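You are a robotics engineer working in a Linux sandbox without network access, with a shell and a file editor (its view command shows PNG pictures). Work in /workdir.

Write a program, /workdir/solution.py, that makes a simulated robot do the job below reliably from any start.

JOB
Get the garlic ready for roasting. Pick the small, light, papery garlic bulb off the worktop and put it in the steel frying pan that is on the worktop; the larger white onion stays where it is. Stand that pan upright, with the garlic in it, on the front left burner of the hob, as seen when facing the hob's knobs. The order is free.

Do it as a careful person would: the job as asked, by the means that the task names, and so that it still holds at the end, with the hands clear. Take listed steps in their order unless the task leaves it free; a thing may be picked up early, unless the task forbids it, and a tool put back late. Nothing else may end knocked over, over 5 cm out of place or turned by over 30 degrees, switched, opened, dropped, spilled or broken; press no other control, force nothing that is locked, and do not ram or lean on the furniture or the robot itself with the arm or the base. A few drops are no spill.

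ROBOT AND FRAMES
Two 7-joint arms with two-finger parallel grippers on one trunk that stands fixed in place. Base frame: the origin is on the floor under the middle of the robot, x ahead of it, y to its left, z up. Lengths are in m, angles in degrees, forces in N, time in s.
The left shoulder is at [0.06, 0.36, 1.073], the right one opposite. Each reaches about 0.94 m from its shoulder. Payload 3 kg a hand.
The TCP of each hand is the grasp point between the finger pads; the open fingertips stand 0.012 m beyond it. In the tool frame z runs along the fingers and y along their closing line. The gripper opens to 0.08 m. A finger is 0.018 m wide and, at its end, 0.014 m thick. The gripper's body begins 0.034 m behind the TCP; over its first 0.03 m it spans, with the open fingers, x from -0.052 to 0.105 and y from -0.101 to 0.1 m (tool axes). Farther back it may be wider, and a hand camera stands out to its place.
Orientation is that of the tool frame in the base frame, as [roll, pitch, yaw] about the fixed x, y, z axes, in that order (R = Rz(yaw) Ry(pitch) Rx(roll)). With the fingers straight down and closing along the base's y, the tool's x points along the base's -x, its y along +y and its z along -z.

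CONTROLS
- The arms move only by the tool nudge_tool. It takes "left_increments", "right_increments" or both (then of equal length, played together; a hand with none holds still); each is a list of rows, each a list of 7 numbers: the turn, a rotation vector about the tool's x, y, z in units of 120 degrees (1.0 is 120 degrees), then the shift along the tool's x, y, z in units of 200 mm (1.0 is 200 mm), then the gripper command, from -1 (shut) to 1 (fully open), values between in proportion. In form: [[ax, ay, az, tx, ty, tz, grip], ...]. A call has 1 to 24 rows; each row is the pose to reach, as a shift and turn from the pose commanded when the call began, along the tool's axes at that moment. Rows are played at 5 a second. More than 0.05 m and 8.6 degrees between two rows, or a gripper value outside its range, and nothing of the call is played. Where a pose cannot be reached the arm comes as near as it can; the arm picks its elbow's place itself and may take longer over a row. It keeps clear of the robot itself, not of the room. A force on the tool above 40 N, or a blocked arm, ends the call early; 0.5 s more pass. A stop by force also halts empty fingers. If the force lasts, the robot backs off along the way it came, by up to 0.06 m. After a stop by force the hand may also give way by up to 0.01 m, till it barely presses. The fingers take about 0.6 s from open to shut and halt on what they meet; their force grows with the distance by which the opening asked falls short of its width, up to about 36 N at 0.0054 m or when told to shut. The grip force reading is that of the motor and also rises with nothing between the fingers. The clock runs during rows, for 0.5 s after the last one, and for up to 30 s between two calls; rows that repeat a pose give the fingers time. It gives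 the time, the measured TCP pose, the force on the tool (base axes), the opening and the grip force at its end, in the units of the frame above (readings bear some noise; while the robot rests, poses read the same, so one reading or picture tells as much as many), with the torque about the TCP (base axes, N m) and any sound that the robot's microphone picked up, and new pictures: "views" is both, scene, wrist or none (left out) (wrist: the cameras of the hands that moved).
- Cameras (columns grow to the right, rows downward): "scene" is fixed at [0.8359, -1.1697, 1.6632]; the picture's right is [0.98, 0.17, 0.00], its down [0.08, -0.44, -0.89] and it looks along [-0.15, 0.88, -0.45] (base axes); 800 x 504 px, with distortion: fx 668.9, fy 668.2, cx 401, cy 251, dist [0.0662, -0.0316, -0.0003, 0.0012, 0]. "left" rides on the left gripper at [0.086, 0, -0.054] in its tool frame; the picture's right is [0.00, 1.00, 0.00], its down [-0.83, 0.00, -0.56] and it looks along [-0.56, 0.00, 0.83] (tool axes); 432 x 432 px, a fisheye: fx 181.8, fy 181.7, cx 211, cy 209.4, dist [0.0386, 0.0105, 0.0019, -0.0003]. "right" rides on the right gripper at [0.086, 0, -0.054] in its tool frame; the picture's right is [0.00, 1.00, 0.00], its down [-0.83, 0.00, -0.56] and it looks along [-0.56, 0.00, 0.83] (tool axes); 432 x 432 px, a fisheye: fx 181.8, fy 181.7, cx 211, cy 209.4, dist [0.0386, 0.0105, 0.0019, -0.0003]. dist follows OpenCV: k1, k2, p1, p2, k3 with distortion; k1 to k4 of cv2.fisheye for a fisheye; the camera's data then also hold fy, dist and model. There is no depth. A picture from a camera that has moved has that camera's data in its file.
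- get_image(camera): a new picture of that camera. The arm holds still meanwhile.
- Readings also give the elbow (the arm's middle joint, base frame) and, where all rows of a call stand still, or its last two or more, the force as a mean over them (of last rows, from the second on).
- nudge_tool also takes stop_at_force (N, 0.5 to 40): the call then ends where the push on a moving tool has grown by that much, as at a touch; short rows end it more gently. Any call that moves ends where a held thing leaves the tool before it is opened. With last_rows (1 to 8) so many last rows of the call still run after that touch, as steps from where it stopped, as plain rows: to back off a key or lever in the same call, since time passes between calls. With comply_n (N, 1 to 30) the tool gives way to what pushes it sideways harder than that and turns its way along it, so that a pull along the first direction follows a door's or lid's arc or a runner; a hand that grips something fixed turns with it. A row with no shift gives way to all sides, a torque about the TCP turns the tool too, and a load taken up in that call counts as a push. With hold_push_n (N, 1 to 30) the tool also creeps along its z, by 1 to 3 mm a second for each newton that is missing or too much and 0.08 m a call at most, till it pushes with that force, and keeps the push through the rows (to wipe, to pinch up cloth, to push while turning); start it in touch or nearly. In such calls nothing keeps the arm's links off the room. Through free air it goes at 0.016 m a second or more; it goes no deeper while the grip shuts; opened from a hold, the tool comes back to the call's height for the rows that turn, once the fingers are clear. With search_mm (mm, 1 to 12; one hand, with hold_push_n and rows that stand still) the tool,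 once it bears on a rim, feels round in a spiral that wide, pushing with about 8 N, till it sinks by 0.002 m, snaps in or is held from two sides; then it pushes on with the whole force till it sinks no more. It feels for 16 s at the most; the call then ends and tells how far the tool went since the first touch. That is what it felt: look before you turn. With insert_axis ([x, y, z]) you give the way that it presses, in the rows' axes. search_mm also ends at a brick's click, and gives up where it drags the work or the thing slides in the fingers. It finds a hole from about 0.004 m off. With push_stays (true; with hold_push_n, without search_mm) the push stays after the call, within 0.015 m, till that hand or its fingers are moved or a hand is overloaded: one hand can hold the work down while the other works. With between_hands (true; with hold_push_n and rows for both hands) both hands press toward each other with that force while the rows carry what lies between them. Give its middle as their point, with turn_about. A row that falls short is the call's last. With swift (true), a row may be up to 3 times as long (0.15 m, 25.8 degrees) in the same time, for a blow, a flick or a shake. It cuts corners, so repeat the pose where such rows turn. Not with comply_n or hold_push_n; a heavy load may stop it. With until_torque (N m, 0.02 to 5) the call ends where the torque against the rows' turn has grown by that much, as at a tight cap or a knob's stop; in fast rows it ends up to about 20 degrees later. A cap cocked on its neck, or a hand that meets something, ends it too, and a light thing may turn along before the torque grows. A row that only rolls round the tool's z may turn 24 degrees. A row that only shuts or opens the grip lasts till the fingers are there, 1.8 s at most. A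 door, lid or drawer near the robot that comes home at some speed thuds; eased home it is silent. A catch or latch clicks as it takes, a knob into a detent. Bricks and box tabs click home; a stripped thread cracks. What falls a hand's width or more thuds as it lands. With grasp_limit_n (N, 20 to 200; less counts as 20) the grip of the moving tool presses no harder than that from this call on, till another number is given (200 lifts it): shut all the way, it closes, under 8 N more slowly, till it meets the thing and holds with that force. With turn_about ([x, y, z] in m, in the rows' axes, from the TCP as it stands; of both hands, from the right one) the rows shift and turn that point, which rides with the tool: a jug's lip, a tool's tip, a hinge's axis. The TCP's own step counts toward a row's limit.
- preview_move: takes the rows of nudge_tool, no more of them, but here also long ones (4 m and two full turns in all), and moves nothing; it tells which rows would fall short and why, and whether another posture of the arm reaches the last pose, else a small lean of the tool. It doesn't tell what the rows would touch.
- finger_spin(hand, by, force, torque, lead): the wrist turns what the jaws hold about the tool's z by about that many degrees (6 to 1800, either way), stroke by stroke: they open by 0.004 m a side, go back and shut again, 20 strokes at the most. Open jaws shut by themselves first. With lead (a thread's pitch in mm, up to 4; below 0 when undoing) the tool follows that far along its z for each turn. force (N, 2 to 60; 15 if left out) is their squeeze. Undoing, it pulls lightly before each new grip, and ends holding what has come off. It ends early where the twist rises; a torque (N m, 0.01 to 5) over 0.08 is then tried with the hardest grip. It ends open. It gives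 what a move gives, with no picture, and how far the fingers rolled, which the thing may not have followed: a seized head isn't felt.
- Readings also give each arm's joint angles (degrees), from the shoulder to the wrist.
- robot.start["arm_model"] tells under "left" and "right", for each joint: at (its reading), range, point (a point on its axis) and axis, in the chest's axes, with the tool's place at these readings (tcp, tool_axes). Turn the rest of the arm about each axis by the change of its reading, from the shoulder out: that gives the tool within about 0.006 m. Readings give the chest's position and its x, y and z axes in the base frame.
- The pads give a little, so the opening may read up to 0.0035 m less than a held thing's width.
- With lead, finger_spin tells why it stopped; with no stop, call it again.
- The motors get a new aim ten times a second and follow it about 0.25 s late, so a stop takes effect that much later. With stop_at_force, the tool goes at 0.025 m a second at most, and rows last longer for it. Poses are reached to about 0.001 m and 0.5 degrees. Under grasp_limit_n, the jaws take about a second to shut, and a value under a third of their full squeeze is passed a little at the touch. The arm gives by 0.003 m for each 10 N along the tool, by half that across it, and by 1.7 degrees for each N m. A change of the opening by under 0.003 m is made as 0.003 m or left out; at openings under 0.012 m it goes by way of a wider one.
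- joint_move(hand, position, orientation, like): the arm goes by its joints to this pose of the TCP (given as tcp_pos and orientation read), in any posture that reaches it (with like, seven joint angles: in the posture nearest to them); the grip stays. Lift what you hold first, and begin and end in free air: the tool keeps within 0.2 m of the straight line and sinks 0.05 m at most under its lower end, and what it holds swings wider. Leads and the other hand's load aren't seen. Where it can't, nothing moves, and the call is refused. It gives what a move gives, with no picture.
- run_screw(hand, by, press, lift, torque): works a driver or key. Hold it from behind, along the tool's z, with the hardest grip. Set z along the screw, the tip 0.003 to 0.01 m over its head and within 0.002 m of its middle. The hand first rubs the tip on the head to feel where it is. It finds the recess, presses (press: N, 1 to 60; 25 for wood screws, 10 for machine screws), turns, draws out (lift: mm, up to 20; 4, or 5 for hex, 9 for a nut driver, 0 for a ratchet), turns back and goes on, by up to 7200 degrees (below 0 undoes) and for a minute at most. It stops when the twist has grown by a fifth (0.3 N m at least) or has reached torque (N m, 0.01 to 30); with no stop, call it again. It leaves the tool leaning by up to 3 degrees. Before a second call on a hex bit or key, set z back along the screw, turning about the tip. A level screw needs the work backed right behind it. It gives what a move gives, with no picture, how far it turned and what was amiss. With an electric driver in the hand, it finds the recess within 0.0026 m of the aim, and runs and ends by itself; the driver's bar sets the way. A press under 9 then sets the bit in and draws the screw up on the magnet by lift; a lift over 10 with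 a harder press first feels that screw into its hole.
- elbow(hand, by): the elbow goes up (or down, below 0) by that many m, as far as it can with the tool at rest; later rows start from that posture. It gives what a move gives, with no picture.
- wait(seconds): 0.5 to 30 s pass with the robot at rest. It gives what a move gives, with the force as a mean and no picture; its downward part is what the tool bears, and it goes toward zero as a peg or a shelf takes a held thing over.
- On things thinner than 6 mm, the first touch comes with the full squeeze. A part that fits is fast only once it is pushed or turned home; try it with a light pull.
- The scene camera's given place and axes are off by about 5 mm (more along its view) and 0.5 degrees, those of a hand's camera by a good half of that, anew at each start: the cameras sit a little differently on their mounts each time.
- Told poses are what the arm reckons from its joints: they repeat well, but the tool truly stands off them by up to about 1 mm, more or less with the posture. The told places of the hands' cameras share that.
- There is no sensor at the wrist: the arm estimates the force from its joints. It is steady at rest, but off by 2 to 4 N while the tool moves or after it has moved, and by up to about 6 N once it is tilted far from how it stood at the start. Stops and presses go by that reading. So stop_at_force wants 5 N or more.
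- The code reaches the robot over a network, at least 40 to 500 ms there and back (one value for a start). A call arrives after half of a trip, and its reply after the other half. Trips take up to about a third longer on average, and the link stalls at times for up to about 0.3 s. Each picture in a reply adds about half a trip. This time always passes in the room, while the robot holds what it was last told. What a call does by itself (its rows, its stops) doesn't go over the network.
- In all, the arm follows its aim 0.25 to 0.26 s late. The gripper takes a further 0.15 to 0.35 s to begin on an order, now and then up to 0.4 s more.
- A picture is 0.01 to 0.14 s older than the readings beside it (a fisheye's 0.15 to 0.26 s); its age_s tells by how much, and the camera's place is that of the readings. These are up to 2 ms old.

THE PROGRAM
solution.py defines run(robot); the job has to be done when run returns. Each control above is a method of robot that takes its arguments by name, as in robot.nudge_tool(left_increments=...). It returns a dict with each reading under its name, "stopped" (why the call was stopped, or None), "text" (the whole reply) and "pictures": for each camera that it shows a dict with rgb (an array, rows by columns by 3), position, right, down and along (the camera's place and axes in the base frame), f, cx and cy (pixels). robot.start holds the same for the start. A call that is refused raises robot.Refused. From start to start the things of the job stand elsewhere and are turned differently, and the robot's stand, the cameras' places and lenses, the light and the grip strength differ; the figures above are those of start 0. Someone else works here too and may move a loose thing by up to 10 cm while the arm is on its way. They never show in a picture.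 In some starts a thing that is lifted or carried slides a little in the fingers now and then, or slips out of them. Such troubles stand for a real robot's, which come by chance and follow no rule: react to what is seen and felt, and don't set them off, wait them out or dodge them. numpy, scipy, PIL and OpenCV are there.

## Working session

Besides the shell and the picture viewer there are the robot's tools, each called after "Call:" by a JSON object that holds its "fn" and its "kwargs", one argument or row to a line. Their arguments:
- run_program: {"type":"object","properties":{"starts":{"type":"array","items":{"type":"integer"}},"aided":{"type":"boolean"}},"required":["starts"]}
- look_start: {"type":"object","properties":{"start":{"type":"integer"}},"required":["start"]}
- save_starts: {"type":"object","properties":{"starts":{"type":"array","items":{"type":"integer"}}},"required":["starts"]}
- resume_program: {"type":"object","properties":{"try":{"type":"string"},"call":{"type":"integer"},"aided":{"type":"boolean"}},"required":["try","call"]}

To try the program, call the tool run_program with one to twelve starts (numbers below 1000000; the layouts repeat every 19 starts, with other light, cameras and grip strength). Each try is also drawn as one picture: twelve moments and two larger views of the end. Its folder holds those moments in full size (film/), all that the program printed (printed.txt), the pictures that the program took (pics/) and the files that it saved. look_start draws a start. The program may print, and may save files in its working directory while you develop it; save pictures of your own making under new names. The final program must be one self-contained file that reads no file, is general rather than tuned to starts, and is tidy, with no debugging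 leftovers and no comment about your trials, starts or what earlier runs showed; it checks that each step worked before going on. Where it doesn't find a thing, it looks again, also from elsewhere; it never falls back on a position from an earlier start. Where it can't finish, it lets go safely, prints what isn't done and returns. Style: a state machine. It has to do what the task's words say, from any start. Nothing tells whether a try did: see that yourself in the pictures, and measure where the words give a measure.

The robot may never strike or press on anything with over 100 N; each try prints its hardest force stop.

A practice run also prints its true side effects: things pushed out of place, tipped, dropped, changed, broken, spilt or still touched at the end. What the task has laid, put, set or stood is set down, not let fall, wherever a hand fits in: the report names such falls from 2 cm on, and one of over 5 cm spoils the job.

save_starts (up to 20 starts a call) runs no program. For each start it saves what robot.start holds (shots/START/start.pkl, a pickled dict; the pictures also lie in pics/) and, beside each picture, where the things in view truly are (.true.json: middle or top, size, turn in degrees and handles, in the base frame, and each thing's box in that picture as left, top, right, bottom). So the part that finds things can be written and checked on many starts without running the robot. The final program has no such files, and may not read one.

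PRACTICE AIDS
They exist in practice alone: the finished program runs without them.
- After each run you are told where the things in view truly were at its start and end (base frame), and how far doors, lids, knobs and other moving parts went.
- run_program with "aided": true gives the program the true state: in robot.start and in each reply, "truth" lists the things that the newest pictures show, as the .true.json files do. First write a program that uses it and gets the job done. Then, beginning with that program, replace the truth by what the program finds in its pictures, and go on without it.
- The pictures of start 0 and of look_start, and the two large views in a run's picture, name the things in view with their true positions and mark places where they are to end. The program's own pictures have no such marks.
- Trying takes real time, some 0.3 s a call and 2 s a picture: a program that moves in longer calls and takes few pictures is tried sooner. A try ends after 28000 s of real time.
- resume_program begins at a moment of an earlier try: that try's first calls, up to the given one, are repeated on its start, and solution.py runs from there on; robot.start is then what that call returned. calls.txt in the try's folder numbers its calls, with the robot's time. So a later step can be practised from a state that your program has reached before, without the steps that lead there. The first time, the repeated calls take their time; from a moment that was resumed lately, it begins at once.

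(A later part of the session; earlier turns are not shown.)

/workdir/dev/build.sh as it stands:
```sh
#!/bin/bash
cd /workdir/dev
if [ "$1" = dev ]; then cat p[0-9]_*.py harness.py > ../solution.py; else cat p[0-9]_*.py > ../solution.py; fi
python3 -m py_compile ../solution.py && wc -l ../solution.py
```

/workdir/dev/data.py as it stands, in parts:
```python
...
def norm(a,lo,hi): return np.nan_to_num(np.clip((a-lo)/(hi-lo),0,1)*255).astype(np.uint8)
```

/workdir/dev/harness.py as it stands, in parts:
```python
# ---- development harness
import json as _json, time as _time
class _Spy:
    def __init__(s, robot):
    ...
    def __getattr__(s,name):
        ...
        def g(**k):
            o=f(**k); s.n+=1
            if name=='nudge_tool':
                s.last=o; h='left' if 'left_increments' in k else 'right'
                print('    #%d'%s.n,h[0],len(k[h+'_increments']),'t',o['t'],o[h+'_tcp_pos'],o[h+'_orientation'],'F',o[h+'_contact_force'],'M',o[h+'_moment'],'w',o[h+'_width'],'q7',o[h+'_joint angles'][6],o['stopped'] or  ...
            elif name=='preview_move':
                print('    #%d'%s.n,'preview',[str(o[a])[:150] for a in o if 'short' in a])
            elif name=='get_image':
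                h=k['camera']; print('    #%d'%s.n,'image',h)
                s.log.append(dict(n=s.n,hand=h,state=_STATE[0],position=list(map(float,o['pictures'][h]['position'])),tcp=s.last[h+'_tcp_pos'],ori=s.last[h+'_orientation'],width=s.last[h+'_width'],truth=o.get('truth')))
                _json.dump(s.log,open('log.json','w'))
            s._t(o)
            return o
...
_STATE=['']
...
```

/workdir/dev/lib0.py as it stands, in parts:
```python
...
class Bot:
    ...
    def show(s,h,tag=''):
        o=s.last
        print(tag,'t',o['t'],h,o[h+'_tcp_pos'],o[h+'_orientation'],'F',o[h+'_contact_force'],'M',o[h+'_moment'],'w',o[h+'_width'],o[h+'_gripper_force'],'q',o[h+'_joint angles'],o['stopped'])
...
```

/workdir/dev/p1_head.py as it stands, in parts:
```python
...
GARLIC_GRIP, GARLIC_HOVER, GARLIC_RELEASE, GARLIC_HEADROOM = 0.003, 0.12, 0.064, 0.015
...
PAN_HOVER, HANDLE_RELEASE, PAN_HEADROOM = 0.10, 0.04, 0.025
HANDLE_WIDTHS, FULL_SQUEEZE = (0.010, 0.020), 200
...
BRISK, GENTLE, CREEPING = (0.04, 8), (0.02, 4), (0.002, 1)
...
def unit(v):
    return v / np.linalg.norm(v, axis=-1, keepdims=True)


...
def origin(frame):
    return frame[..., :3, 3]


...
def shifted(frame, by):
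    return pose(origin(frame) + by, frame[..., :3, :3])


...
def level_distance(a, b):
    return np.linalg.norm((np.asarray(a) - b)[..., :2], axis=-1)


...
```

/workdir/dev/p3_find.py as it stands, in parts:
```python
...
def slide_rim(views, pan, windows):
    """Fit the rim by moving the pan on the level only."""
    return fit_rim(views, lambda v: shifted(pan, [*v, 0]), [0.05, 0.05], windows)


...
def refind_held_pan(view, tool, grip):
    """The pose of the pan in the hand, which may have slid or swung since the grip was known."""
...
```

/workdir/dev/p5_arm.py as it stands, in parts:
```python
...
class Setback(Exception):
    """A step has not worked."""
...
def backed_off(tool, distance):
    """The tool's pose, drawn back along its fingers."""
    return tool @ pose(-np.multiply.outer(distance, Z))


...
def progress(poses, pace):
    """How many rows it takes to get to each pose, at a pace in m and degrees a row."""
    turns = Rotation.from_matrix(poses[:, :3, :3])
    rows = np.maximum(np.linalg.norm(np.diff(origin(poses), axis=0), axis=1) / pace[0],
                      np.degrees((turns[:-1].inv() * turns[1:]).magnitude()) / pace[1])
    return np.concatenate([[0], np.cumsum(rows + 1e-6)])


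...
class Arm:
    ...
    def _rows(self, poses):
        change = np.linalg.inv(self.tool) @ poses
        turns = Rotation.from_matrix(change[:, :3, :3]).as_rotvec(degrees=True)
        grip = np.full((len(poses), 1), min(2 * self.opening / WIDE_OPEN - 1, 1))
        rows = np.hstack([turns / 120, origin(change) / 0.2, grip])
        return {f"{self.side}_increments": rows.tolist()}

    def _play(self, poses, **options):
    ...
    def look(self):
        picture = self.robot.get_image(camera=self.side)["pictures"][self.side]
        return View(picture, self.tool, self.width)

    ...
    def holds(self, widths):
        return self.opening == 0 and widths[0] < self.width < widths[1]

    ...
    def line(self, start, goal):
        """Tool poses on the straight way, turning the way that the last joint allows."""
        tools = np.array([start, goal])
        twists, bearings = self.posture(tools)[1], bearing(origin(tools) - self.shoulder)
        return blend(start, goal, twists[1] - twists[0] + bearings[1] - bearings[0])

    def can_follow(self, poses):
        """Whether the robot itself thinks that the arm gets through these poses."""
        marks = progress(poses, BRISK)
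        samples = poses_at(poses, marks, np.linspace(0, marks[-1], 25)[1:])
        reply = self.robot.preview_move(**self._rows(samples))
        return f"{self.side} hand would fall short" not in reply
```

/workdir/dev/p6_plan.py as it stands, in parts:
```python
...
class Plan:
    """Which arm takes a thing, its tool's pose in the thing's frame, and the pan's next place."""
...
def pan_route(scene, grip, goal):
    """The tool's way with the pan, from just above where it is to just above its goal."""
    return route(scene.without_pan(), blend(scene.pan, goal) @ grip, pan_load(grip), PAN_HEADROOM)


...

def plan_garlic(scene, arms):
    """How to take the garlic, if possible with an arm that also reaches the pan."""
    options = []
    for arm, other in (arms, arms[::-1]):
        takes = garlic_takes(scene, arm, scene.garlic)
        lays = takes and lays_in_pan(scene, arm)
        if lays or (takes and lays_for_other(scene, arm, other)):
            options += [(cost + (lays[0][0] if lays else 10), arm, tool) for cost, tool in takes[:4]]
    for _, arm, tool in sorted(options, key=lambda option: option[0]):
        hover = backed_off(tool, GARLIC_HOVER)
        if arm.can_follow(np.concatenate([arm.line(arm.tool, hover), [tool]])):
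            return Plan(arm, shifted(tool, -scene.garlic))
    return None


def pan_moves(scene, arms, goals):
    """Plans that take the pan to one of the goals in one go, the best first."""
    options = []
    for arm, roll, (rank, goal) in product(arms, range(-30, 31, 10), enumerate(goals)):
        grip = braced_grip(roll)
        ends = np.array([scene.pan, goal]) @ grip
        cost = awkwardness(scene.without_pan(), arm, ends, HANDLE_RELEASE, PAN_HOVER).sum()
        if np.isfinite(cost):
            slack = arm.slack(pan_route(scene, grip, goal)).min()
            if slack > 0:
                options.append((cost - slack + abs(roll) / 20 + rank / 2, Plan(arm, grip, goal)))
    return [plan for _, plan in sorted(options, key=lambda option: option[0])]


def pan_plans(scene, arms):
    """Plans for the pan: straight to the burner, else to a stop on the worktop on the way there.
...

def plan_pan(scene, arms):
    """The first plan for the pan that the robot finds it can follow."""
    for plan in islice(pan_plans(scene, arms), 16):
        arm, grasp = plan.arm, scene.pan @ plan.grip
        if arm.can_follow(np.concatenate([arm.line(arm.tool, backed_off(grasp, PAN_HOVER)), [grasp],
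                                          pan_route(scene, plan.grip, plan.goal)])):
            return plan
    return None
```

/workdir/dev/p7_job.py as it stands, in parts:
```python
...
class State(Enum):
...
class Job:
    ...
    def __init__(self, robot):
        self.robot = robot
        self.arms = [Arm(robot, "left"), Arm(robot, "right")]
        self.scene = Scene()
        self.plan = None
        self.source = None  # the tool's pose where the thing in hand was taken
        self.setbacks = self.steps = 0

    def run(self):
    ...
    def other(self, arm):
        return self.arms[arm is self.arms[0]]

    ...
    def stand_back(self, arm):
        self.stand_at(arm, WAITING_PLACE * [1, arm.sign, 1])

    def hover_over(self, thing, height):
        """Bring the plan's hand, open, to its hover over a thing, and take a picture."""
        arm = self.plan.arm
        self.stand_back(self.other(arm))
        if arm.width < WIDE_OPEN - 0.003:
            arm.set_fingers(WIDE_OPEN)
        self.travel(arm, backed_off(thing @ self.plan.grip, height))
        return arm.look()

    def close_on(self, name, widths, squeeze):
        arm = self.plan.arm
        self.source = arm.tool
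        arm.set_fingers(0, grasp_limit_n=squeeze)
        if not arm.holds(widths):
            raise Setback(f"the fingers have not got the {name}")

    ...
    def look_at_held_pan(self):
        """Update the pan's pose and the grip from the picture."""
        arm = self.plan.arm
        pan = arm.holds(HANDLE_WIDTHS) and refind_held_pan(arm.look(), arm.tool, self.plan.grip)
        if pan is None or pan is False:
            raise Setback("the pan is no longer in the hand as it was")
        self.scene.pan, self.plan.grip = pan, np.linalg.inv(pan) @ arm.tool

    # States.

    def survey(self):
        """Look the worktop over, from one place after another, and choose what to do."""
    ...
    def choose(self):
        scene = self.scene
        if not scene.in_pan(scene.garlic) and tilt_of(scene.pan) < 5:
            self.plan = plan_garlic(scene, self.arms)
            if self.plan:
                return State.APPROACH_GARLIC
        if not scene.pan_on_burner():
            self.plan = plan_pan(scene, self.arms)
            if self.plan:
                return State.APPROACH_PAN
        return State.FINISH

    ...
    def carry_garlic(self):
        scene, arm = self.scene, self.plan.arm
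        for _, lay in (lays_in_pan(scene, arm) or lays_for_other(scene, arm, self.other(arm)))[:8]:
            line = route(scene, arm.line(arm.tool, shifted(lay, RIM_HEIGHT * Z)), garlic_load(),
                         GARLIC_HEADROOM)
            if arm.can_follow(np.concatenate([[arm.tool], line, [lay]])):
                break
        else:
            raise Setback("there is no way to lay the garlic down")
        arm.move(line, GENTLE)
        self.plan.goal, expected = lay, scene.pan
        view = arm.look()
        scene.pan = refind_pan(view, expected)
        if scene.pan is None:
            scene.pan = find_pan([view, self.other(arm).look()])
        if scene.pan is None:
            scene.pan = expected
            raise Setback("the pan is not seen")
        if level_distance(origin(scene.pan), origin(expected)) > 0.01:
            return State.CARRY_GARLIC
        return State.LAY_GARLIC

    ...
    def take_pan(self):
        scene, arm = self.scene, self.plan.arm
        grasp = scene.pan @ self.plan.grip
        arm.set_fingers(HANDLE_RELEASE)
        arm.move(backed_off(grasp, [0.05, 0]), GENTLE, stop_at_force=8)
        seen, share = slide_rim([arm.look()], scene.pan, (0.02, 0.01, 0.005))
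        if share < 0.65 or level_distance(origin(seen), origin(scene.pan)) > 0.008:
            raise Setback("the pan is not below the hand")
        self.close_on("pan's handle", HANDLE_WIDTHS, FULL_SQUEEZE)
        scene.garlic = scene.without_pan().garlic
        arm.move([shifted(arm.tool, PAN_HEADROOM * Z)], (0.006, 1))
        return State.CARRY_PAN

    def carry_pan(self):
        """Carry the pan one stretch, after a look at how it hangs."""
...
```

Call:
{"fn": "run_program", "kwargs": {
  "starts": [3,0],
  "aided": true
}}

```text
start 3: the program ran to its end; ended at 101 s after 51 calls; force stops 0; side effects: none; picture: runs/007_start3/film.png
truly, at the start (base frame, m): garlic middle [0.717, 0.313, 0.959], turned -126.0 degrees; steel frying pan middle [0.654, -0.02, 0.996], turned 180.0 degrees; front left burner top [0.775, -0.26, 0.99], turned 180.0 degrees; front left burner knob middle [0.63, -0.31, 0.96], turned to 0.0 degrees (shut 0.0, open 160.0); back left burner knob middle [0.63, -0.395, 0.96], turned to 0.0 degrees (shut 0.0, open 160.0); middle burner knob middle [0.63, -0.48, 0.96], turned to 0.0 degrees (shut 0.0, open 160.0); front right burner knob middle [0.63, -0.565, 0.96], turned to 0.0 degrees (shut 0.0, open 160.0); left hob grate middle [0.867, -0.263, 0.97], turned -90.0 degrees
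truly, at the end (base frame, m): garlic middle [0.774, -0.259, 1.016], turned 165.0 degrees; steel frying pan middle [0.697, -0.26, 1.045], turned -178.0 degrees; front left burner top [0.775, -0.26, 0.99], turned 180.0 degrees; back left burner knob middle [0.63, -0.395, 0.96], turned to 0.0 degrees (shut 0.0, open 160.0); middle burner knob middle [0.63, -0.48, 0.96], turned to 0.0 degrees (shut 0.0, open 160.0); front left burner knob middle [0.63, -0.31, 0.96], turned to 0.0 degrees (shut 0.0, open 160.0); front right burner knob middle [0.63, -0.565, 0.96], turned to 0.0 degrees (shut 0.0, open 160.0); onion middle [0.74, 0.43, 0.97], turned 180.0 degrees; back right burner knob middle [0.63, -0.65, 0.96], turned to 0.0 degrees (shut 0.0, open 160.0)
truly, parts that move: front left burner knob turns from 0 (shut) to 160 (open) degrees: 0 at the start, 0 to 0 on the way, 0 at the end; back left burner knob turns from 0 (shut) to 160 (open) degrees: 0 at the start, 0 to 0 on the way, 0 at the end; middle burner knob turns from 0 (shut) to 160 (open) degrees: 0 at the start, 0 to 0 on the way, 0 at the end; front right burner knob turns from 0 (shut) to 160 (open) degrees: 0 at the start, 0 to 0 on the way, 0 at the end; back right burner knob turns from 0 (shut) to 160 (open) degrees: 0 at the start, 0 to 0 on the way, 0 at the end; oven temperature knob turns from 0 (shut) to 210 (open) degrees: 0 at the start, 0 to 0 on the way, 0 at the end; oven timer knob turns from 0 (shut) to 240 (open) degrees: 0 at the start, 0 to 0 on the way, 0 at the end
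-0.12, 0.8, -0.2] w 0.0149 q7 -170.8  
      TRUE garlic [0.773, -0.259, 1.04, 166.0, 1]
      TRUE ng pan [0.696, -0.259, 1.069, -178.0, 1]
   = carry_pan hob [0.772, -0.258] pan ([0.749, -0.131, 1.019], -179, 0.7) garlic None onion [0.74, 0.432, 0.97]
SET_PAN
    #40 image right
    #41 r 4 t 75.2 [0.649, -0.2611, 1.0538] [-173.5, -7.2, -3.6] F [1.4, 0.8, -6.3] M [-0.03, 0.72, -0.03] w 0.0149 q7 -171.3  
      TRUE garlic [0.773, -0.258, 1.028, 166.0, 2]
      TRUE ng pan [0.696, -0.259, 1.056, -177.0, 2]
    #42 r 19 t 78.4 [0.6488, -0.2611, 1.0423] [-173.4, -7.9, -3.5] F [-0.8, 1.7, -2.3] M [-0.13, 0.41, -0.05] w 0.0149 q7 -171.5 stopped in row 13 (right hand): the force on the tool changed by as much as was asked; the commanded pose now lies on the row's line, as far along as the tool got 
      TRUE garlic [0.773, -0.258, 1.018, 166.0, 2]
      TRUE ng pan [0.695, -0.259, 1.045, -177.0, 2]
    #43 r 3 t 80.0 [0.6494, -0.2612, 1.043] [-173.7, -7.0, -3.5] F [0.8, 0.9, 1.2] M [-0.12, -0.08, -0.18] w 0.0398 q7 -171.2  
      TRUE garlic [0.774, -0.259, 1.016, 166.0, 1]
      TRUE ng pan [0.697, -0.26, 1.045, -178.0, 1]
    #44 r 5 t 81.7 [0.6417, -0.2673, 1.1016] [-173.7, -7.2, -3.5] F [0.2, 0.4, -1.1] M [0.0, 0.1, -0.09] w 0.0398 q7 -171.7  
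      TRUE garlic [0.774, -0.259, 1.016, 165.0, 0]
      TRUE ng pan [0.697, -0.26, 1.045, -178.0, 0]
   = set_pan hob [0.772, -0.258] pan ([0.772, -0.259, 1.015], -179, 0.7) garlic None onion [0.74, 0.432, 0.97]
SURVEY
    #45 r 19 t 86.1 [0.6309, -0.245, 1.1673] [-176.5, 1.8, -87.1] F [-0.1, 1.8, -0.1] M [-0.08, -0.08, -0.05] w 0.0398 q7 -82.0  
    #46 r 19 t 90.5 [0.6201, -0.2198, 1.2208] [-180.0, 11.9, 180.0] F [-1.2, -1.0, -2.3] M [0.15, -0.22, -0.06] w 0.0398 q7 15.0  
    #47 l 11 t 93.4 [0.6196, 0.2196, 1.2201] [179.8, 12.2, -179.9] F [0.4, 1.1, -0.6] M [-0.24, -0.07, 0.03] w 0.0638 q7 15.7  
    #48 image left
    #49 image right
   = survey hob [0.772, -0.258] pan ([0.773, -0.257, 0.99], -178, 0.0) garlic [0.773, -0.257, 1.016] onion [0.738, 0.43, 0.97]
FINISH
Done: the pan stands on the front left burner with the garlic in it.
    #50 l 11 t 97.9 [0.451, 0.4204, 1.2501] [-179.9, 11.9, 179.9] F [0.2, 0.2, -0.2] M [0.18, -0.26, 0.24] w 0.0638 q7 -6.0  
    #51 r 11 t 100.7 [0.4497, -0.4196, 1.2488] [179.9, 11.9, -179.9] F [0.3, 2.6, -0.7] M [-0.21, -0.02, -0.19] w 0.0398 q7 -8.0  
   = finish hob [0.772, -0.258] pan ([0.773, -0.257, 0.99], -178, 0.0) garlic [0.773, -0.257, 1.016] onion [0.738, 0.43, 0.97]

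start 0: the program ran to its end; ended at 172 s after 85 calls; force stops 0; side effects: none; picture: runs/007_start0/film.png
truly, at the start (base frame, m): garlic middle [0.693, 0.426, 0.959], turned 142.0 degrees; steel frying pan middle [0.685, 0.066, 0.996], turned -134.0 degrees; front left burner top [0.775, -0.36, 0.99], turned -180.0 degrees
truly, at the end (base frame, m): garlic middle [0.769, -0.357, 1.016], turned 72.0 degrees; steel frying pan middle [0.698, -0.357, 1.045], turned -179.0 degrees; front left burner top [0.775, -0.36, 0.99], turned 180.0 degrees; front left burner knob middle [0.63, -0.41, 0.96], turned to 0.0 degrees (shut 0.0, open 160.0); back left burner knob middle [0.63, -0.495, 0.96], turned to 0.0 degrees (shut 0.0, open 160.0); middle burner knob middle [0.63, -0.58, 0.96], turned to 0.0 degrees (shut 0.0, open 160.0); onion middle [0.74, 0.517, 0.97], turned -180.0 degrees; front right burner knob middle [0.63, -0.665, 0.96], turned to 0.0 degrees (shut 0.0, open 160.0)
truly, parts that move: front left burner knob turns from 0 (shut) to 160 (open) degrees: 0 at the start, 0 to 0 on the way, 0 at the end; back left burner knob turns from 0 (shut) to 160 (open) degrees: 0 at the start, 0 to 0 on the way, 0 at the end; middle burner knob turns from 0 (shut) to 160 (open) degrees: 0 at the start, 0 to 0 on the way, 0 at the end; front right burner knob turns from 0 (shut) to 160 (open) degrees: 0 at the start, 0 to 0 on the way, 0 at the end; blender rotor turns from 0 (shut) to 360 (open) degrees: -0 at the start, -0 to -0 on the way, -0 at the end; oven temperature knob turns from 0 (shut) to 210 (open) degrees: 0 at the start, 0 to 0 on the way, 0 at the end
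19, 0.57, 0.02] w 0.0148 q7 -183.4  
      TRUE garlic [0.765, -0.357, 1.038, 71.0, 2]
      TRUE ng pan [0.695, -0.357, 1.069, -180.0, 2]
   = carry_pan hob [0.774, -0.356] pan ([0.706, -0.211, 1.019], -177, 2.6) garlic None onion [0.741, 0.505, 0.97]
SET_PAN
    #74 image right
    #75 r 5 t 143.7 [0.6523, -0.3602, 1.0605] [-169.8, -11.9, -7.1] F [0.7, -0.2, -4.3] M [-0.07, 0.67, 0.25] w 0.0148 q7 -184.6  
      TRUE garlic [0.767, -0.358, 1.032, 71.0, 3]
      TRUE ng pan [0.695, -0.358, 1.06, -180.0, 3]
    #76 r 19 t 147.6 [0.6514, -0.3606, 1.0453] [-169.7, -12.6, -7.1] F [-0.1, -0.6, -2.2] M [0.15, 0.53, 0.26] w 0.0148 q7 -185.7 stopped in row 16 (right hand): the force on the tool changed by as much as was asked; the commanded pose now lies on the row's line, as far along as the tool got 
      TRUE garlic [0.766, -0.359, 1.018, 71.0, 3]
      TRUE ng pan [0.694, -0.359, 1.045, -180.0, 3]
    #77 r 3 t 149.4 [0.6529, -0.3608, 1.0457] [-169.9, -12.0, -7.2] F [-0.5, -0.9, 3.5] M [0.11, -0.03, 0.05] w 0.0398 q7 -185.3  
      TRUE garlic [0.768, -0.356, 1.018, 72.0, 2]
      TRUE ng pan [0.696, -0.357, 1.045, -178.0, 2]
    #78 r 5 t 151.2 [0.6391, -0.369, 1.1025] [-169.9, -12.2, -7.2] F [0.0, -0.5, 0.3] M [0.15, -0.04, 0.0] w 0.0398 q7 -183.3  
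      TRUE garlic [0.769, -0.357, 1.016, 72.0, 0]
      TRUE ng pan [0.698, -0.357, 1.045, -179.0, 0]
   = set_pan hob [0.774, -0.356] pan ([0.771, -0.354, 1.008], -178, 2.6) garlic None onion [0.741, 0.505, 0.97]
SURVEY
    #79 r 19 t 155.8 [0.6295, -0.2982, 1.1587] [-174.4, -0.6, -88.6] F [0.5, -0.4, 0.4] M [0.08, -0.13, 0.0] w 0.0398 q7 -84.4  
    #80 r 19 t 160.5 [0.6206, -0.2197, 1.22] [-179.7, 12.0, -179.6] F [1.2, -0.9, 1.4] M [0.12, 0.13, 0.08] w 0.0398 q7 15.5  
    #81 l 11 t 163.5 [0.62, 0.2199, 1.22] [-179.8, 11.9, -179.8] F [0.0, -1.3, -0.6] M [0.19, -0.17, 0.17] w 0.0399 q7 15.2  
    #82 image left
    #83 image right
   = survey hob [0.774, -0.356] pan ([0.773, -0.351, 0.99], -179, 0.0) garlic [0.768, -0.353, 1.016] onion [0.74, 0.504, 0.97]
FINISH
Done: the pan stands on the front left burner with the garlic in it.
    #84 l 11 t 168.5 [0.4502, 0.4212, 1.2502] [179.7, 12.1, 179.9] F [-0.8, -0.1, -0.4] M [-0.11, -0.21, 0.11] w 0.0399 q7 -7.0  
    #85 r 11 t 171.5 [0.4492, -0.4196, 1.2498] [179.9, 11.8, 179.8] F [-0.3, -1.1, 1.7] M [0.21, 0.01, 0.02] w 0.0398 q7 -2.4  
   = finish hob [0.774, -0.356] pan ([0.773, -0.351, 0.99], -179, 0.0) garlic [0.768, -0.353, 1.016] onion [0.74, 0.504, 0.97]
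```

```bash
cd /workdir; cut -c1-170 runs/007_start0/printed.txt | grep -v "^    #.*image" | head -120 | awk '!/^    #/ || /stopped|preview/' ; ls runs/007_start0
```

```text
      TRUE garlic [0.693, 0.426, 0.959, 142.0, 0]
      TRUE ng pan [0.685, 0.066, 0.996, -134.0, 0]
SURVEY
    #5 preview []
   = survey hob [0.774, -0.356] pan ([0.736, 0.117, 0.94], -134, 0.0) garlic [0.696, 0.42, 0.959] onion [0.741, 0.505, 0.97]
APPROACH_GARLIC
   = approach_garlic hob [0.774, -0.356] pan ([0.736, 0.117, 0.94], -134, 0.0) garlic [0.696, 0.427, 0.959] onion [0.741, 0.511, 0.97]
TAKE_GARLIC
   = take_garlic hob [0.774, -0.356] pan ([0.736, 0.117, 0.94], -134, 0.0) garlic None onion [0.741, 0.511, 0.97]
CARRY_GARLIC
    #13 preview []
      TRUE garlic [0.713, 0.277, 0.997, 130.0, 1]
      TRUE garlic [0.733, 0.118, 1.008, 117.0, 1]
   = carry_garlic hob [0.774, -0.356] pan ([0.742, 0.113, 0.94], -136, 0.0) garlic None onion [0.741, 0.511, 0.97]
LAY_GARLIC
      TRUE garlic [0.735, 0.117, 0.977, 117.0, 1]
      TRUE garlic [0.735, 0.116, 0.966, 117.0, 1]
      TRUE garlic [0.735, 0.116, 0.966, 117.0, 0]
   = lay_garlic hob [0.774, -0.356] pan ([0.742, 0.113, 0.94], -136, 0.0) garlic None onion [0.741, 0.511, 0.97]
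SURVEY
    #26 preview ['row 14, 15, 16, 17, 18, 19, 20, 21, 22, 23, 24 (row 14: joint 7 at its end (1 is at the shoulder); short by 0.002 m and 47.0 degrees; another posture ']
    #27 preview ['row 13, 14, 15, 16, 17, 18, 19, 20, 21, 22, 23, 24 (row 13: joint 7 at its end (1 is at the shoulder); short by 0.003 m and 56.0 degrees; another post']
    #28 preview ['row 14, 15, 16, 17, 18, 19, 20, 21, 22, 23 (row 14: joint 7 at its end (1 is at the shoulder); short by 0.002 m and 51.0 degrees; another posture of t']
    #29 preview ['row 14, 15, 16, 17, 18, 19, 20, 21, 22 (row 14: joint 7 at its end (1 is at the shoulder); short by 0.002 m and 55.0 degrees; another posture of the a']
    #30 preview ['row 12, 13, 14, 15, 16, 17, 18 (row 12: joint 7 at its end (1 is at the shoulder); short by 0.002 m and 48.0 degrees; another posture of the arm reach']
    #31 preview ['row 13, 14, 15, 16, 17, 18, 19, 20, 21, 22, 23, 24 (row 13: joint 7 at its end (1 is at the shoulder); short by 0.002 m and 53.0 degrees; another post']
    #32 preview ['row 23, 24 (row 23: the arm would meet the other arm; short by 0.016 m and 5.0 degrees; no clear posture reaches the last pose from here; it does with']
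    #33 preview ['row 22, 23, 24 (row 22: the arm would meet the other arm; short by 0.029 m and 8.0 degrees; no clear posture reaches the last pose from here; it does ']
    #34 preview []
   = survey hob [0.774, -0.356] pan ([0.736, 0.117, 0.94], -134, 0.0) garlic [0.736, 0.116, 0.966] onion [0.741, 0.506, 0.97]
APPROACH_PAN
   = approach_pan hob [0.774, -0.356] pan ([0.736, 0.121, 0.94], -134, 0.0) garlic [0.735, 0.12, 0.966] onion [0.741, 0.506, 0.97]
TAKE_PAN
      TRUE garlic [0.733, 0.117, 0.966, 117.0, 0]
      TRUE ng pan [0.683, 0.067, 0.996, -134.0, 0]
      TRUE garlic [0.732, 0.118, 0.988, 118.0, 1]
      TRUE ng pan [0.683, 0.068, 1.02, -133.0, 1]
   = take_pan hob [0.774, -0.356] pan ([0.736, 0.121, 0.94], -134, 0.0) garlic None onion [0.741, 0.506, 0.97]
CARRY_PAN
      TRUE garlic [0.695, 0.01, 0.998, 96.0, 0]
      TRUE ng pan [0.63, -0.02, 1.027, -155.0, 1]
   = carry_pan hob [0.774, -0.356] pan ([0.733, 0.121, 0.957], -133, 3.2) garlic None onion [0.741, 0.506, 0.97]
CARRY_PAN
      TRUE garlic [0.695, 0.01, 0.998, 96.0, 1]
      TRUE garlic [0.653, -0.107, 0.996, 74.0, 3]
      TRUE ng pan [0.581, -0.108, 1.024, -177.0, 3]
   = carry_pan hob [0.774, -0.356] pan ([0.698, 0.011, 0.967], -156, 3.0) garlic None onion [0.741, 0.506, 0.97]
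SET_PAN
      TRUE garlic [0.653, -0.108, 0.983, 74.0, 2]
      TRUE ng pan [0.581, -0.109, 1.011, -177.0, 2]
    #51 l 19 t 91.5 [0.5338, -0.1127, 0.9922] [178.6, -9.5, 2.9] F [-0.2, 0.9, -5.4] M [-0.07, 0.36, -0.03] w 0.0148 q7 -117.2 stopped in row 17 (left hand): the force on
      TRUE garlic [0.652, -0.108, 0.968, 73.0, 2]
      TRUE ng pan [0.58, -0.11, 0.995, -178.0, 2]
      TRUE garlic [0.653, -0.109, 0.966, 73.0, 0]
      TRUE ng pan [0.582, -0.11, 0.996, -178.0, 0]
   = set_pan hob [0.774, -0.356] pan ([0.658, -0.108, 0.966], -178, 0.6) garlic None onion [0.741, 0.506, 0.97]
SURVEY
    #59 preview ['row 17, 18, 19, 20, 21, 22, 23, 24 (row 17: joint 2, 7 at its end (1 is at the shoulder); short by 0.004 m and 39.0 degrees; another posture of the ar']
    #60 preview []
   = survey hob [0.774, -0.356] pan ([0.658, -0.107, 0.94], -178, 0.0) garlic [0.655, -0.11, 0.966] onion [0.741, 0.505, 0.97]
APPROACH_PAN
   = approach_pan hob [0.774, -0.356] pan ([0.661, -0.108, 0.94], -178, 0.0) garlic [0.658, -0.11, 0.966] onion [0.741, 0.505, 0.97]
TAKE_PAN
      TRUE garlic [0.652, -0.109, 0.985, 73.0, 3]
      TRUE ng pan [0.583, -0.11, 1.018, -178.0, 3]
   = take_pan hob [0.774, -0.356] pan ([0.661, -0.108, 0.94], -178, 0.0) garlic None onion [0.741, 0.505, 0.97]
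CARRY_PAN
      TRUE garlic [0.7, -0.213, 1.05, 73.0, 1]
      TRUE ng pan [0.629, -0.214, 1.081, -178.0, 1]
   = carry_pan hob [0.774, -0.356] pan ([0.658, -0.107, 0.954], -177, 4.2) garlic None onion [0.741, 0.505, 0.97]
CARRY_PAN
      TRUE garlic [0.765, -0.357, 1.038, 71.0, 2]
      TRUE ng pan [0.695, -0.357, 1.069, -180.0, 2]
   = carry_pan hob [0.774, -0.356] pan ([0.706, -0.211, 1.019], -177, 2.6) garlic None onion [0.741, 0.505, 0.97]
SET_PAN
      TRUE garlic [0.767, -0.358, 1.032, 71.0, 3]
      TRUE ng pan [0.695, -0.358, 1.06, -180.0, 3]
    #76 r 19 t 147.6 [0.6514, -0.3606, 1.0453] [-169.7, -12.6, -7.1] F [-0.1, -0.6, -2.2] M [0.15, 0.53, 0.26] w 0.0148 q7 -185.7 stopped in row 16 (right hand): the forc
      TRUE garlic [0.766, -0.359, 1.018, 71.0, 3]
calls.txt
film
film.png
log.json
pics
printed.txt
solution.py
```

View /workdir/runs/007_start0/film.png

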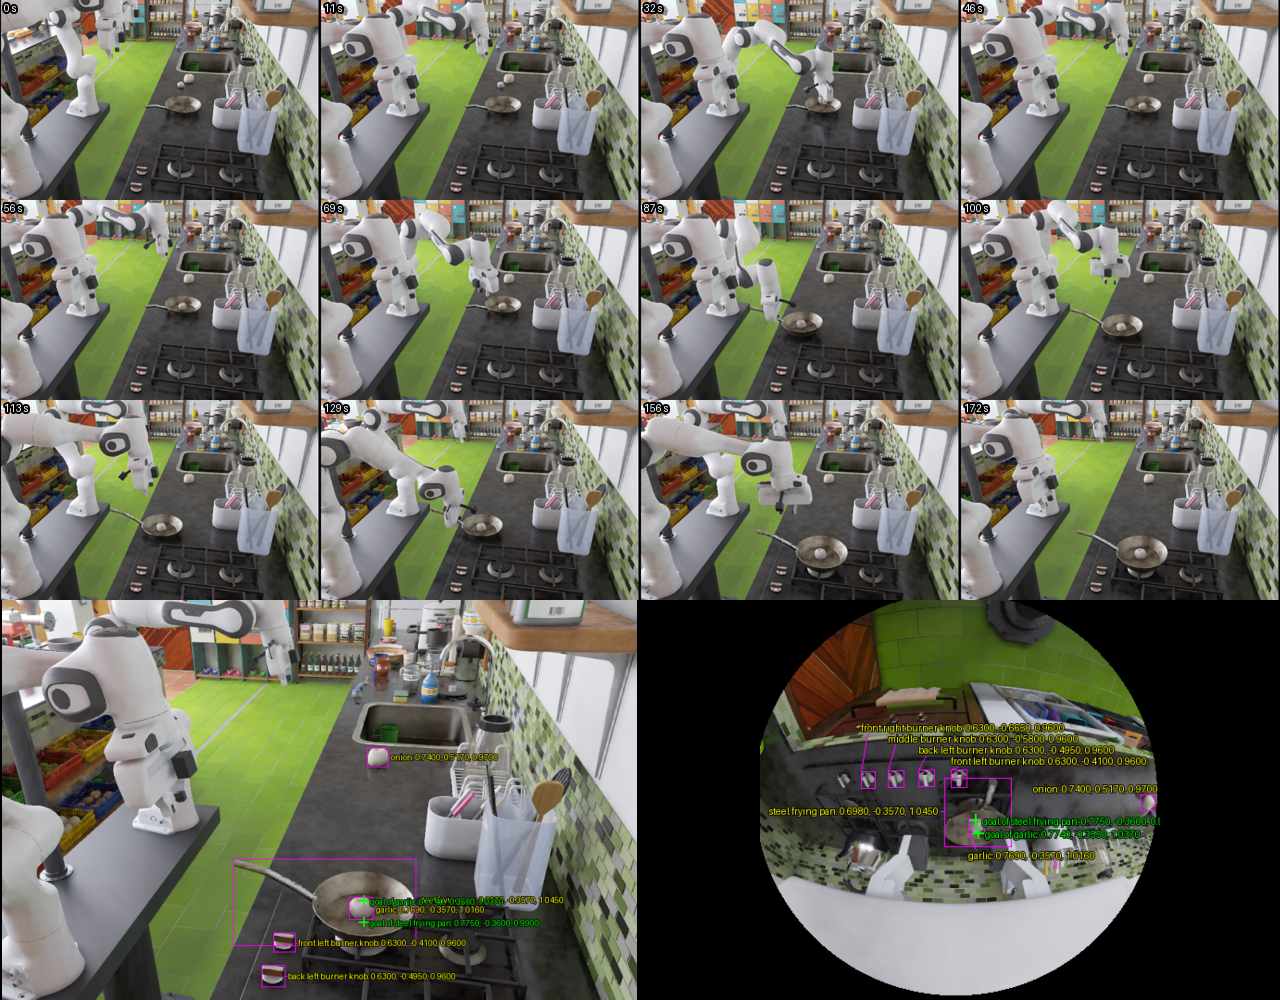

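```bash
cd /workdir/dev
python3 - <<'E'
s=open('p5_arm.py').read()
s=s.replace('''        turns = Rotation.from_matrix(change[:, :3, :3]).as_rotvec(degrees=True)
''','''        turns = Rotation.from_matrix(change[:, :3, :3]).as_rotvec(degrees=True)
        for before, row in zip(turns, turns[1:]):
            if np.linalg.norm(row - before) > 180:  # go on past half a turn
                row -= 360 * unit(row)
''')
open('p5_arm.py','w').write(s)

s=open('p6_plan.py').read()
s=s.replace('''def plan_garlic(scene, arms):
    """How to take the garlic, if possible with an arm that also reaches the pan."""''','''def garlic_plans(scene, arms):
    """Plans to take the garlic, each with the hand's way; best with an arm that reaches the pan."""''')
s=s.replace('''        hover = backed_off(tool, GARLIC_HOVER)
        if arm.can_follow(np.concatenate([arm.line(arm.tool, hover), [tool]])):
            return Plan(arm, shifted(tool, -scene.garlic))
    return None
''','''        yield Plan(arm, shifted(tool, -scene.garlic)), [backed_off(tool, GARLIC_HOVER), tool]
''')
s=s.replace('''    """Plans that take the pan to one of the goals in one go, the best first."""''','''    """Plans that take the pan to one of the goals in one go, each with the hand's way."""''')
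s=s.replace('''            slack = arm.slack(pan_route(scene, grip, goal)).min()
            if slack > 0:
                options.append((cost - slack + abs(roll) / 20 + rank / 2, Plan(arm, grip, goal)))
    return [plan for _, plan in sorted(options, key=lambda option: option[0])]
''','''            way = [backed_off(ends[0], PAN_HOVER), ends[0], *pan_route(scene, grip, goal), ends[1]]
            slack = arm.slack(np.array(way)).min()
            if slack > 0:
                options.append((cost - slack + abs(roll) / 20 + rank / 2, Plan(arm, grip, goal), way))
    return [option[1:] for option in sorted(options, key=lambda option: option[0])]
''')
s=s[:s.index('\n\ndef plan_pan(')]
open('p6_plan.py','w').write(s)

s=open('p7_job.py').read()
s=s.replace('''            self.plan = plan_garlic(scene, self.arms)
            if self.plan:
''','''            if self.adopt(garlic_plans(scene, self.arms)):
''').replace('''            self.plan = plan_pan(scene, self.arms)
            if self.plan:
''','''            if self.adopt(pan_plans(scene, self.arms)):
''')
s=s.replace('''    def hover_over(self''','''    def adopt(self, plans):
        """Take the first plan that the robot finds it can follow, with the other arm away."""
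        for plan, way in islice(plans, 16):
            arm = plan.arm
            self.stand_back(self.other(arm))
            if arm.can_follow([*arm.line(arm.tool, way[0]), *way]):
                self.plan = plan
                return True
        return False

    def hover_over(self''')
s=s.replace('''        arm = self.plan.arm
        self.stand_back(self.other(arm))
        if arm.width <''','''        arm = self.plan.arm
        if arm.width <''')
s=s.replace('''        """Update the pan's pose and the grip from the picture."""
        arm = self.plan.arm
        pan = arm.holds(HANDLE_WIDTHS) and refind_held_pan(arm.look(), arm.tool, self.plan.grip)
        if pan is None or pan is False:
            raise Setback("the pan is no longer in the hand as it was")
        self.scene.pan, self.plan.grip = pan, np.linalg.inv(pan) @ arm.tool
''','''        """Update the pan's pose and the grip from the picture."""
        arm = self.plan.arm
        if not arm.holds(HANDLE_WIDTHS):
            raise Setback("the pan has left the fingers")
        seen = refind_held_pan(arm.look(), arm.tool, self.sight_error @ self.plan.grip)
        if seen is None:
            raise Setback("the pan is not seen in the hand")
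        self.scene.pan = seen @ self.sight_error
        self.plan.grip = np.linalg.inv(self.scene.pan) @ arm.tool
''')
s=s.replace('''        seen, share = slide_rim([arm.look()], scene.pan, (0.02, 0.01, 0.005))
        if share < 0.65 or level_distance(origin(seen), origin(scene.pan)) > 0.008:
            raise Setback("the pan is not below the hand")
        self.close_on("pan's handle", HANDLE_WIDTHS, FULL_SQUEEZE)
''','''        self.close_on("pan's handle", HANDLE_WIDTHS, FULL_SQUEEZE)
        seen = refind_held_pan(arm.look(), arm.tool, self.plan.grip)
        if seen is None or progress(np.array([seen, scene.pan]), (0.02, 8))[-1] > 1:
            raise Setback("the pan is not in the hand as it should be")
        self.sight_error = np.linalg.inv(seen) @ scene.pan
''')
s=s.replace('''        self.setbacks = self.steps = 0
''','''        self.sight_error = None  # from the held pan as the camera shows it to how it truly stands
        self.setbacks = self.steps = 0
''')
s=s.replace("origin(expected)) > 0.01:\n            return State.CARRY_GARLIC","origin(expected)) > 0.015:\n            return State.CARRY_GARLIC")
open('p7_job.py','w').write(s)
s=open('p5_arm.py').read()
s=s.replace('''        marks = progress(poses, BRISK)
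        samples''','''        poses = np.array(poses)
        marks = progress(poses, BRISK)
        samples''')
open('p5_arm.py','w').write(s)
s=open('harness.py').read()
s=s.replace("import json as _json, time as _time\n","""import json as _json, time as _time, builtins as _b
_F=open('debug.txt','w')
def print(*a):
    t=' '.join(map(str,a)); _F.write(t+'\\n'); _F.flush()
    if t.startswith(('  setback','Done','Not done')): _b.print(_STATE[0],t[:140])
""")
s=s.replace("truth=o.get('truth')))","truth=[t for t in o.get('truth') or [] if 'knob' not in t['name']]))")
open('harness.py','w').write(s)
E
./build.sh dev
cat > show.sh <<'E'
#!/bin/bash
# compact view of a run's debug log
f=$(ls -d /workdir/runs/*_start$1 | tail -1)/debug.txt
if [ "$2" = all ]; then cut -c1-230 $f; else awk '!/^    #/ || /stopped|preview \[.[r]/' $f | grep -v "^[A-Z_]*$" | sed 's/hob \[[^]]*\] //' | cut -c1-${2:-200}; fi
E
chmod +x show.sh
```

```text
1150 ../solution.py
```

Call:
{"fn": "run_program", "kwargs": {
  "starts": [0,4,9,12,13,14],
  "aided": true
}}

```text
start 0: the program ran to its end; ended at 117 s after 53 calls; force stops 0; side effects: none; picture: runs/008_start0/film.png
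truly, at the start (base frame, m): garlic middle [0.693, 0.426, 0.959], turned 142.0 degrees; steel frying pan middle [0.685, 0.066, 0.996], turned -134.0 degrees; front left burner top [0.775, -0.36, 0.99], turned -180.0 degrees
truly, at the end (base frame, m): garlic middle [0.78, -0.362, 1.017], turned 73.0 degrees; steel frying pan middle [0.696, -0.357, 1.045], turned -178.0 degrees; front left burner top [0.775, -0.36, 0.99], turned -180.0 degrees; front left burner knob middle [0.63, -0.41, 0.96], turned to 0.0 degrees (shut 0.0, open 160.0); back left burner knob middle [0.63, -0.495, 0.96], turned to 0.0 degrees (shut 0.0, open 160.0); middle burner knob middle [0.63, -0.58, 0.96], turned to 0.0 degrees (shut 0.0, open 160.0); onion middle [0.74, 0.517, 0.97], turned -180.0 degrees; front right burner knob middle [0.63, -0.665, 0.96], turned to 0.0 degrees (shut 0.0, open 160.0)
truly, parts that move: front left burner knob turns from 0 (shut) to 160 (open) degrees: 0 at the start, 0 to 0 on the way, 0 at the end; back left burner knob turns from 0 (shut) to 160 (open) degrees: 0 at the start, 0 to 0 on the way, 0 at the end; middle burner knob turns from 0 (shut) to 160 (open) degrees: 0 at the start, 0 to 0 on the way, 0 at the end; front right burner knob turns from 0 (shut) to 160 (open) degrees: 0 at the start, 0 to 0 on the way, 0 at the end; blender rotor turns from 0 (shut) to 360 (open) degrees: -0 at the start, -0 to -0 on the way, -0 at the end; back right burner knob turns from 0 (shut) to 160 (open) degrees: 0 at the start, 0 to 0 on the way, 0 at the end
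finish Done: the pan stands on the front left burner with the garlic in it.

start 4: the program ran to its end; ended at 289 s after 186 calls; force stops 0; side effects: none; picture: runs/008_start4/film.png
truly, at the start (base frame, m): garlic middle [0.82, 0.282, 0.959], turned -61.0 degrees; steel frying pan middle [0.794, 0.039, 0.996], turned 119.0 degrees; front left burner top [0.875, -0.31, 0.99], turned 180.0 degrees
truly, at the end (base frame, m): garlic middle [0.819, 0.278, 0.959], turned -61.0 degrees; steel frying pan middle [0.794, 0.039, 0.996], turned 119.0 degrees; front left burner top [0.875, -0.31, 0.99], turned 180.0 degrees; back left burner knob middle [0.73, -0.445, 0.96], turned to 0.0 degrees (shut 0.0, open 160.0); front left burner knob middle [0.73, -0.36, 0.96], turned to 0.0 degrees (shut 0.0, open 160.0); middle burner knob middle [0.73, -0.53, 0.96], turned to 0.0 degrees (shut 0.0, open 160.0); front right burner knob middle [0.73, -0.615, 0.96], turned to 0.0 degrees (shut 0.0, open 160.0)
truly, parts that move: front left burner knob turns from 0 (shut) to 160 (open) degrees: 0 at the start, 0 to 0 on the way, 0 at the end; back left burner knob turns from 0 (shut) to 160 (open) degrees: 0 at the start, 0 to 0 on the way, 0 at the end; middle burner knob turns from 0 (shut) to 160 (open) degrees: 0 at the start, 0 to 0 on the way, 0 at the end; front right burner knob turns from 0 (shut) to 160 (open) degrees: 0 at the start, 0 to 0 on the way, 0 at the end; back right burner knob turns from 0 (shut) to 160 (open) degrees: 0 at the start, 0 to 0 on the way, 0 at the end; blender rotor turns from 0 (shut) to 360 (open) degrees: -0 at the start, -0 to -0 on the way, -0 at the end
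carry_garlic   setback: there is no way to lay the garlic down
carry_garlic   setback: row 1 steps farther than a row can; nothing moved
recover   setback: row 1 steps farther than a row can; nothing moved
survey   setback: the left hand fell short
carry_garlic   setback: there is no way to lay the garlic down
carry_garlic   setback: there is no way to lay the garlic down
carry_garlic   setback: there is no way to lay the garlic down
carry_garlic   setback: row 1 steps farther than a row can; nothing moved
recover   setback: row 1 steps farther than a row can; nothing moved
survey   setback: the left hand fell short
carry_garlic   setback: there is no way to lay the garlic down
finish Not done: the garlic is not seen in the pan.
finish Not done: the pan is not seen standing on the front left burner.

start 9: the program ran to its end; ended at 92 s after 42 calls; force stops 0; side effects: fruit is still touched; picture: runs/008_start9/film.png
truly, at the start (base frame, m): garlic middle [0.761, 0.265, 0.959], turned 12.0 degrees; steel frying pan middle [0.704, -0.108, 0.996], turned 180.0 degrees; front left burner top [0.825, -0.36, 0.99], turned -180.0 degrees; onion middle [0.79, 0.342, 0.97], turned -180.0 degrees
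truly, at the end (base frame, m): garlic middle [0.453, 0.42, 1.247], turned -40.0 degrees; steel frying pan middle [0.704, -0.108, 0.996], turned 180.0 degrees; front left burner top [0.825, -0.36, 0.99], turned -180.0 degrees; front left burner knob middle [0.68, -0.41, 0.96], turned to 0.0 degrees (shut 0.0, open 160.0); back left burner knob middle [0.68, -0.495, 0.96], turned to 0.0 degrees (shut 0.0, open 160.0); middle burner knob middle [0.68, -0.58, 0.96], turned to 0.0 degrees (shut 0.0, open 160.0); front right burner knob middle [0.68, -0.665, 0.96], turned to 0.0 degrees (shut 0.0, open 160.0); onion middle [0.79, 0.342, 0.97], turned -180.0 degrees
truly, parts that move: front left burner knob turns from 0 (shut) to 160 (open) degrees: 0 at the start, 0 to 0 on the way, 0 at the end; back left burner knob turns from 0 (shut) to 160 (open) degrees: 0 at the start, 0 to 0 on the way, 0 at the end; middle burner knob turns from 0 (shut) to 160 (open) degrees: 0 at the start, 0 to 0 on the way, 0 at the end; front right burner knob turns from 0 (shut) to 160 (open) degrees: 0 at the start, 0 to 0 on the way, 0 at the end; blender rotor turns from 0 (shut) to 360 (open) degrees: -0 at the start, -0 to -0 on the way, -0 at the end; back right burner knob turns from 0 (shut) to 160 (open) degrees: 0 at the start, 0 to 0 on the way, 0 at the end
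carry_garlic   setback: the pan is not seen
recover   setback: row 1 steps farther than a row can; nothing moved
finish Not done: the garlic is not seen in the pan.
finish Not done: the pan is not seen standing on the front left burner.

start 12: the program ran to its end; ended at 105 s after 54 calls; force stops 0; side effects: none; picture: runs/008_start12/film.png
truly, at the start (base frame, m): garlic middle [0.739, 0.117, 0.959], turned 149.0 degrees; steel frying pan middle [0.704, -0.133, 0.996], turned 180.0 degrees; front left burner top [0.825, -0.36, 0.99], turned 180.0 degrees; front left burner knob middle [0.68, -0.41, 0.96], turned to 0.0 degrees (shut 0.0, open 160.0); back left burner knob middle [0.68, -0.495, 0.96], turned to 0.0 degrees (shut 0.0, open 160.0); middle burner knob middle [0.68, -0.58, 0.96], turned to 0.0 degrees (shut 0.0, open 160.0)
truly, at the end (base frame, m): garlic middle [0.811, -0.359, 1.016], turned 130.0 degrees; steel frying pan middle [0.749, -0.357, 1.045], turned 178.0 degrees; front left burner top [0.825, -0.36, 0.99], turned 180.0 degrees; front left burner knob middle [0.68, -0.41, 0.96], turned to 0.0 degrees (shut 0.0, open 160.0); back left burner knob middle [0.68, -0.495, 0.96], turned to 0.0 degrees (shut 0.0, open 160.0); middle burner knob middle [0.68, -0.58, 0.96], turned to 0.0 degrees (shut 0.0, open 160.0); front right burner knob middle [0.68, -0.665, 0.96], turned to 0.0 degrees (shut 0.0, open 160.0)
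truly, parts that move: front left burner knob turns from 0 (shut) to 160 (open) degrees: 0 at the start, 0 to 0 on the way, 0 at the end; back left burner knob turns from 0 (shut) to 160 (open) degrees: 0 at the start, 0 to 0 on the way, 0 at the end; middle burner knob turns from 0 (shut) to 160 (open) degrees: 0 at the start, 0 to 0 on the way, 0 at the end; oven temperature knob turns from 0 (shut) to 210 (open) degrees: 0 at the start, 0 to 0 on the way, 0 at the end; front right burner knob turns from 0 (shut) to 160 (open) degrees: 0 at the start, 0 to 0 on the way, 0 at the end; back right burner knob turns from 0 (shut) to 160 (open) degrees: 0 at the start, 0 to 0 on the way, 0 at the end
finish Done: the pan stands on the front left burner with the garlic in it.

start 13: the program ran to its end; ended at 133 s after 65 calls; force stops 0; side effects: none; picture: runs/008_start13/film.png
truly, at the start (base frame, m): garlic middle [0.67, 0.137, 0.959], turned -140.0 degrees; steel frying pan middle [0.687, -0.094, 0.996], turned -21.0 degrees; front left burner top [0.775, -0.36, 0.99], turned 180.0 degrees; front left burner knob middle [0.63, -0.41, 0.96], turned to 0.0 degrees (shut 0.0, open 160.0); back left burner knob middle [0.63, -0.495, 0.96], turned to 0.0 degrees (shut 0.0, open 160.0)
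truly, at the end (base frame, m): garlic middle [0.76, -0.363, 1.016], turned 139.0 degrees; steel frying pan middle [0.779, -0.434, 1.045], turned -88.0 degrees; front left burner top [0.775, -0.36, 0.99], turned 180.0 degrees; front left burner knob middle [0.63, -0.41, 0.96], turned to 0.0 degrees (shut 0.0, open 160.0); back left burner knob middle [0.63, -0.495, 0.96], turned to 0.0 degrees (shut 0.0, open 160.0); middle burner knob middle [0.63, -0.58, 0.96], turned to 0.0 degrees (shut 0.0, open 160.0); onion middle [0.74, 0.359, 0.97], turned 180.0 degrees; front right burner knob middle [0.63, -0.665, 0.96], turned to 0.0 degrees (shut 0.0, open 160.0)
truly, parts that move: front left burner knob turns from 0 (shut) to 160 (open) degrees: 0 at the start, 0 to 0 on the way, 0 at the end; back left burner knob turns from 0 (shut) to 160 (open) degrees: 0 at the start, 0 to 0 on the way, 0 at the end; middle burner knob turns from 0 (shut) to 160 (open) degrees: 0 at the start, 0 to 0 on the way, 0 at the end; front right burner knob turns from 0 (shut) to 160 (open) degrees: 0 at the start, 0 to 0 on the way, 0 at the end; back right burner knob turns from 0 (shut) to 160 (open) degrees: 0 at the start, 0 to 0 on the way, 0 at the end
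take_pan   setback: stopped in row 7 (right hand): the held thing left the tool; the commanded pose is now the measured one
finish Done: the pan stands on the front left burner with the garlic in it.

start 14: the program ran to its end; ended at 164 s after 76 calls; force stops 0; side effects: none; picture: runs/008_start14/film.png
truly, at the start (base frame, m): garlic middle [0.781, 0.448, 0.959], turned 38.0 degrees; steel frying pan middle [0.738, 0.095, 0.996], turned -107.0 degrees; front left burner top [0.875, -0.31, 0.99], turned -180.0 degrees
truly, at the end (base frame, m): garlic middle [0.857, -0.31, 1.016], turned -60.0 degrees; steel frying pan middle [0.786, -0.31, 1.045], turned 179.0 degrees; front left burner top [0.875, -0.31, 0.99], turned 180.0 degrees; back left burner knob middle [0.73, -0.445, 0.96], turned to 0.0 degrees (shut 0.0, open 160.0); front left burner knob middle [0.73, -0.36, 0.96], turned to 0.0 degrees (shut 0.0, open 160.0); middle burner knob middle [0.73, -0.53, 0.96], turned to 0.0 degrees (shut 0.0, open 160.0); front right burner knob middle [0.73, -0.615, 0.96], turned to 0.0 degrees (shut 0.0, open 160.0)
truly, parts that move: front left burner knob turns from 0 (shut) to 160 (open) degrees: 0 at the start, 0 to 0 on the way, 0 at the end; back left burner knob turns from 0 (shut) to 160 (open) degrees: 0 at the start, 0 to 0 on the way, 0 at the end; middle burner knob turns from 0 (shut) to 160 (open) degrees: 0 at the start, 0 to 0 on the way, 0 at the end; front right burner knob turns from 0 (shut) to 160 (open) degrees: 0 at the start, 0 to 0 on the way, 0 at the end; oven temperature knob turns from 0 (shut) to 210 (open) degrees: 0 at the start, 0 to 0 on the way, 0 at the end; back right burner knob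 turns from 0 (shut) to 160 (open) degrees: 0 at the start, 0 to 0 on the way, 0 at the end; oven timer knob turns from 0 (shut) to 240 (open) degrees: 0 at the start, 0 to 0 on the way, 0 at the end
finish Done: the pan stands on the front left burner with the garlic in it.
```

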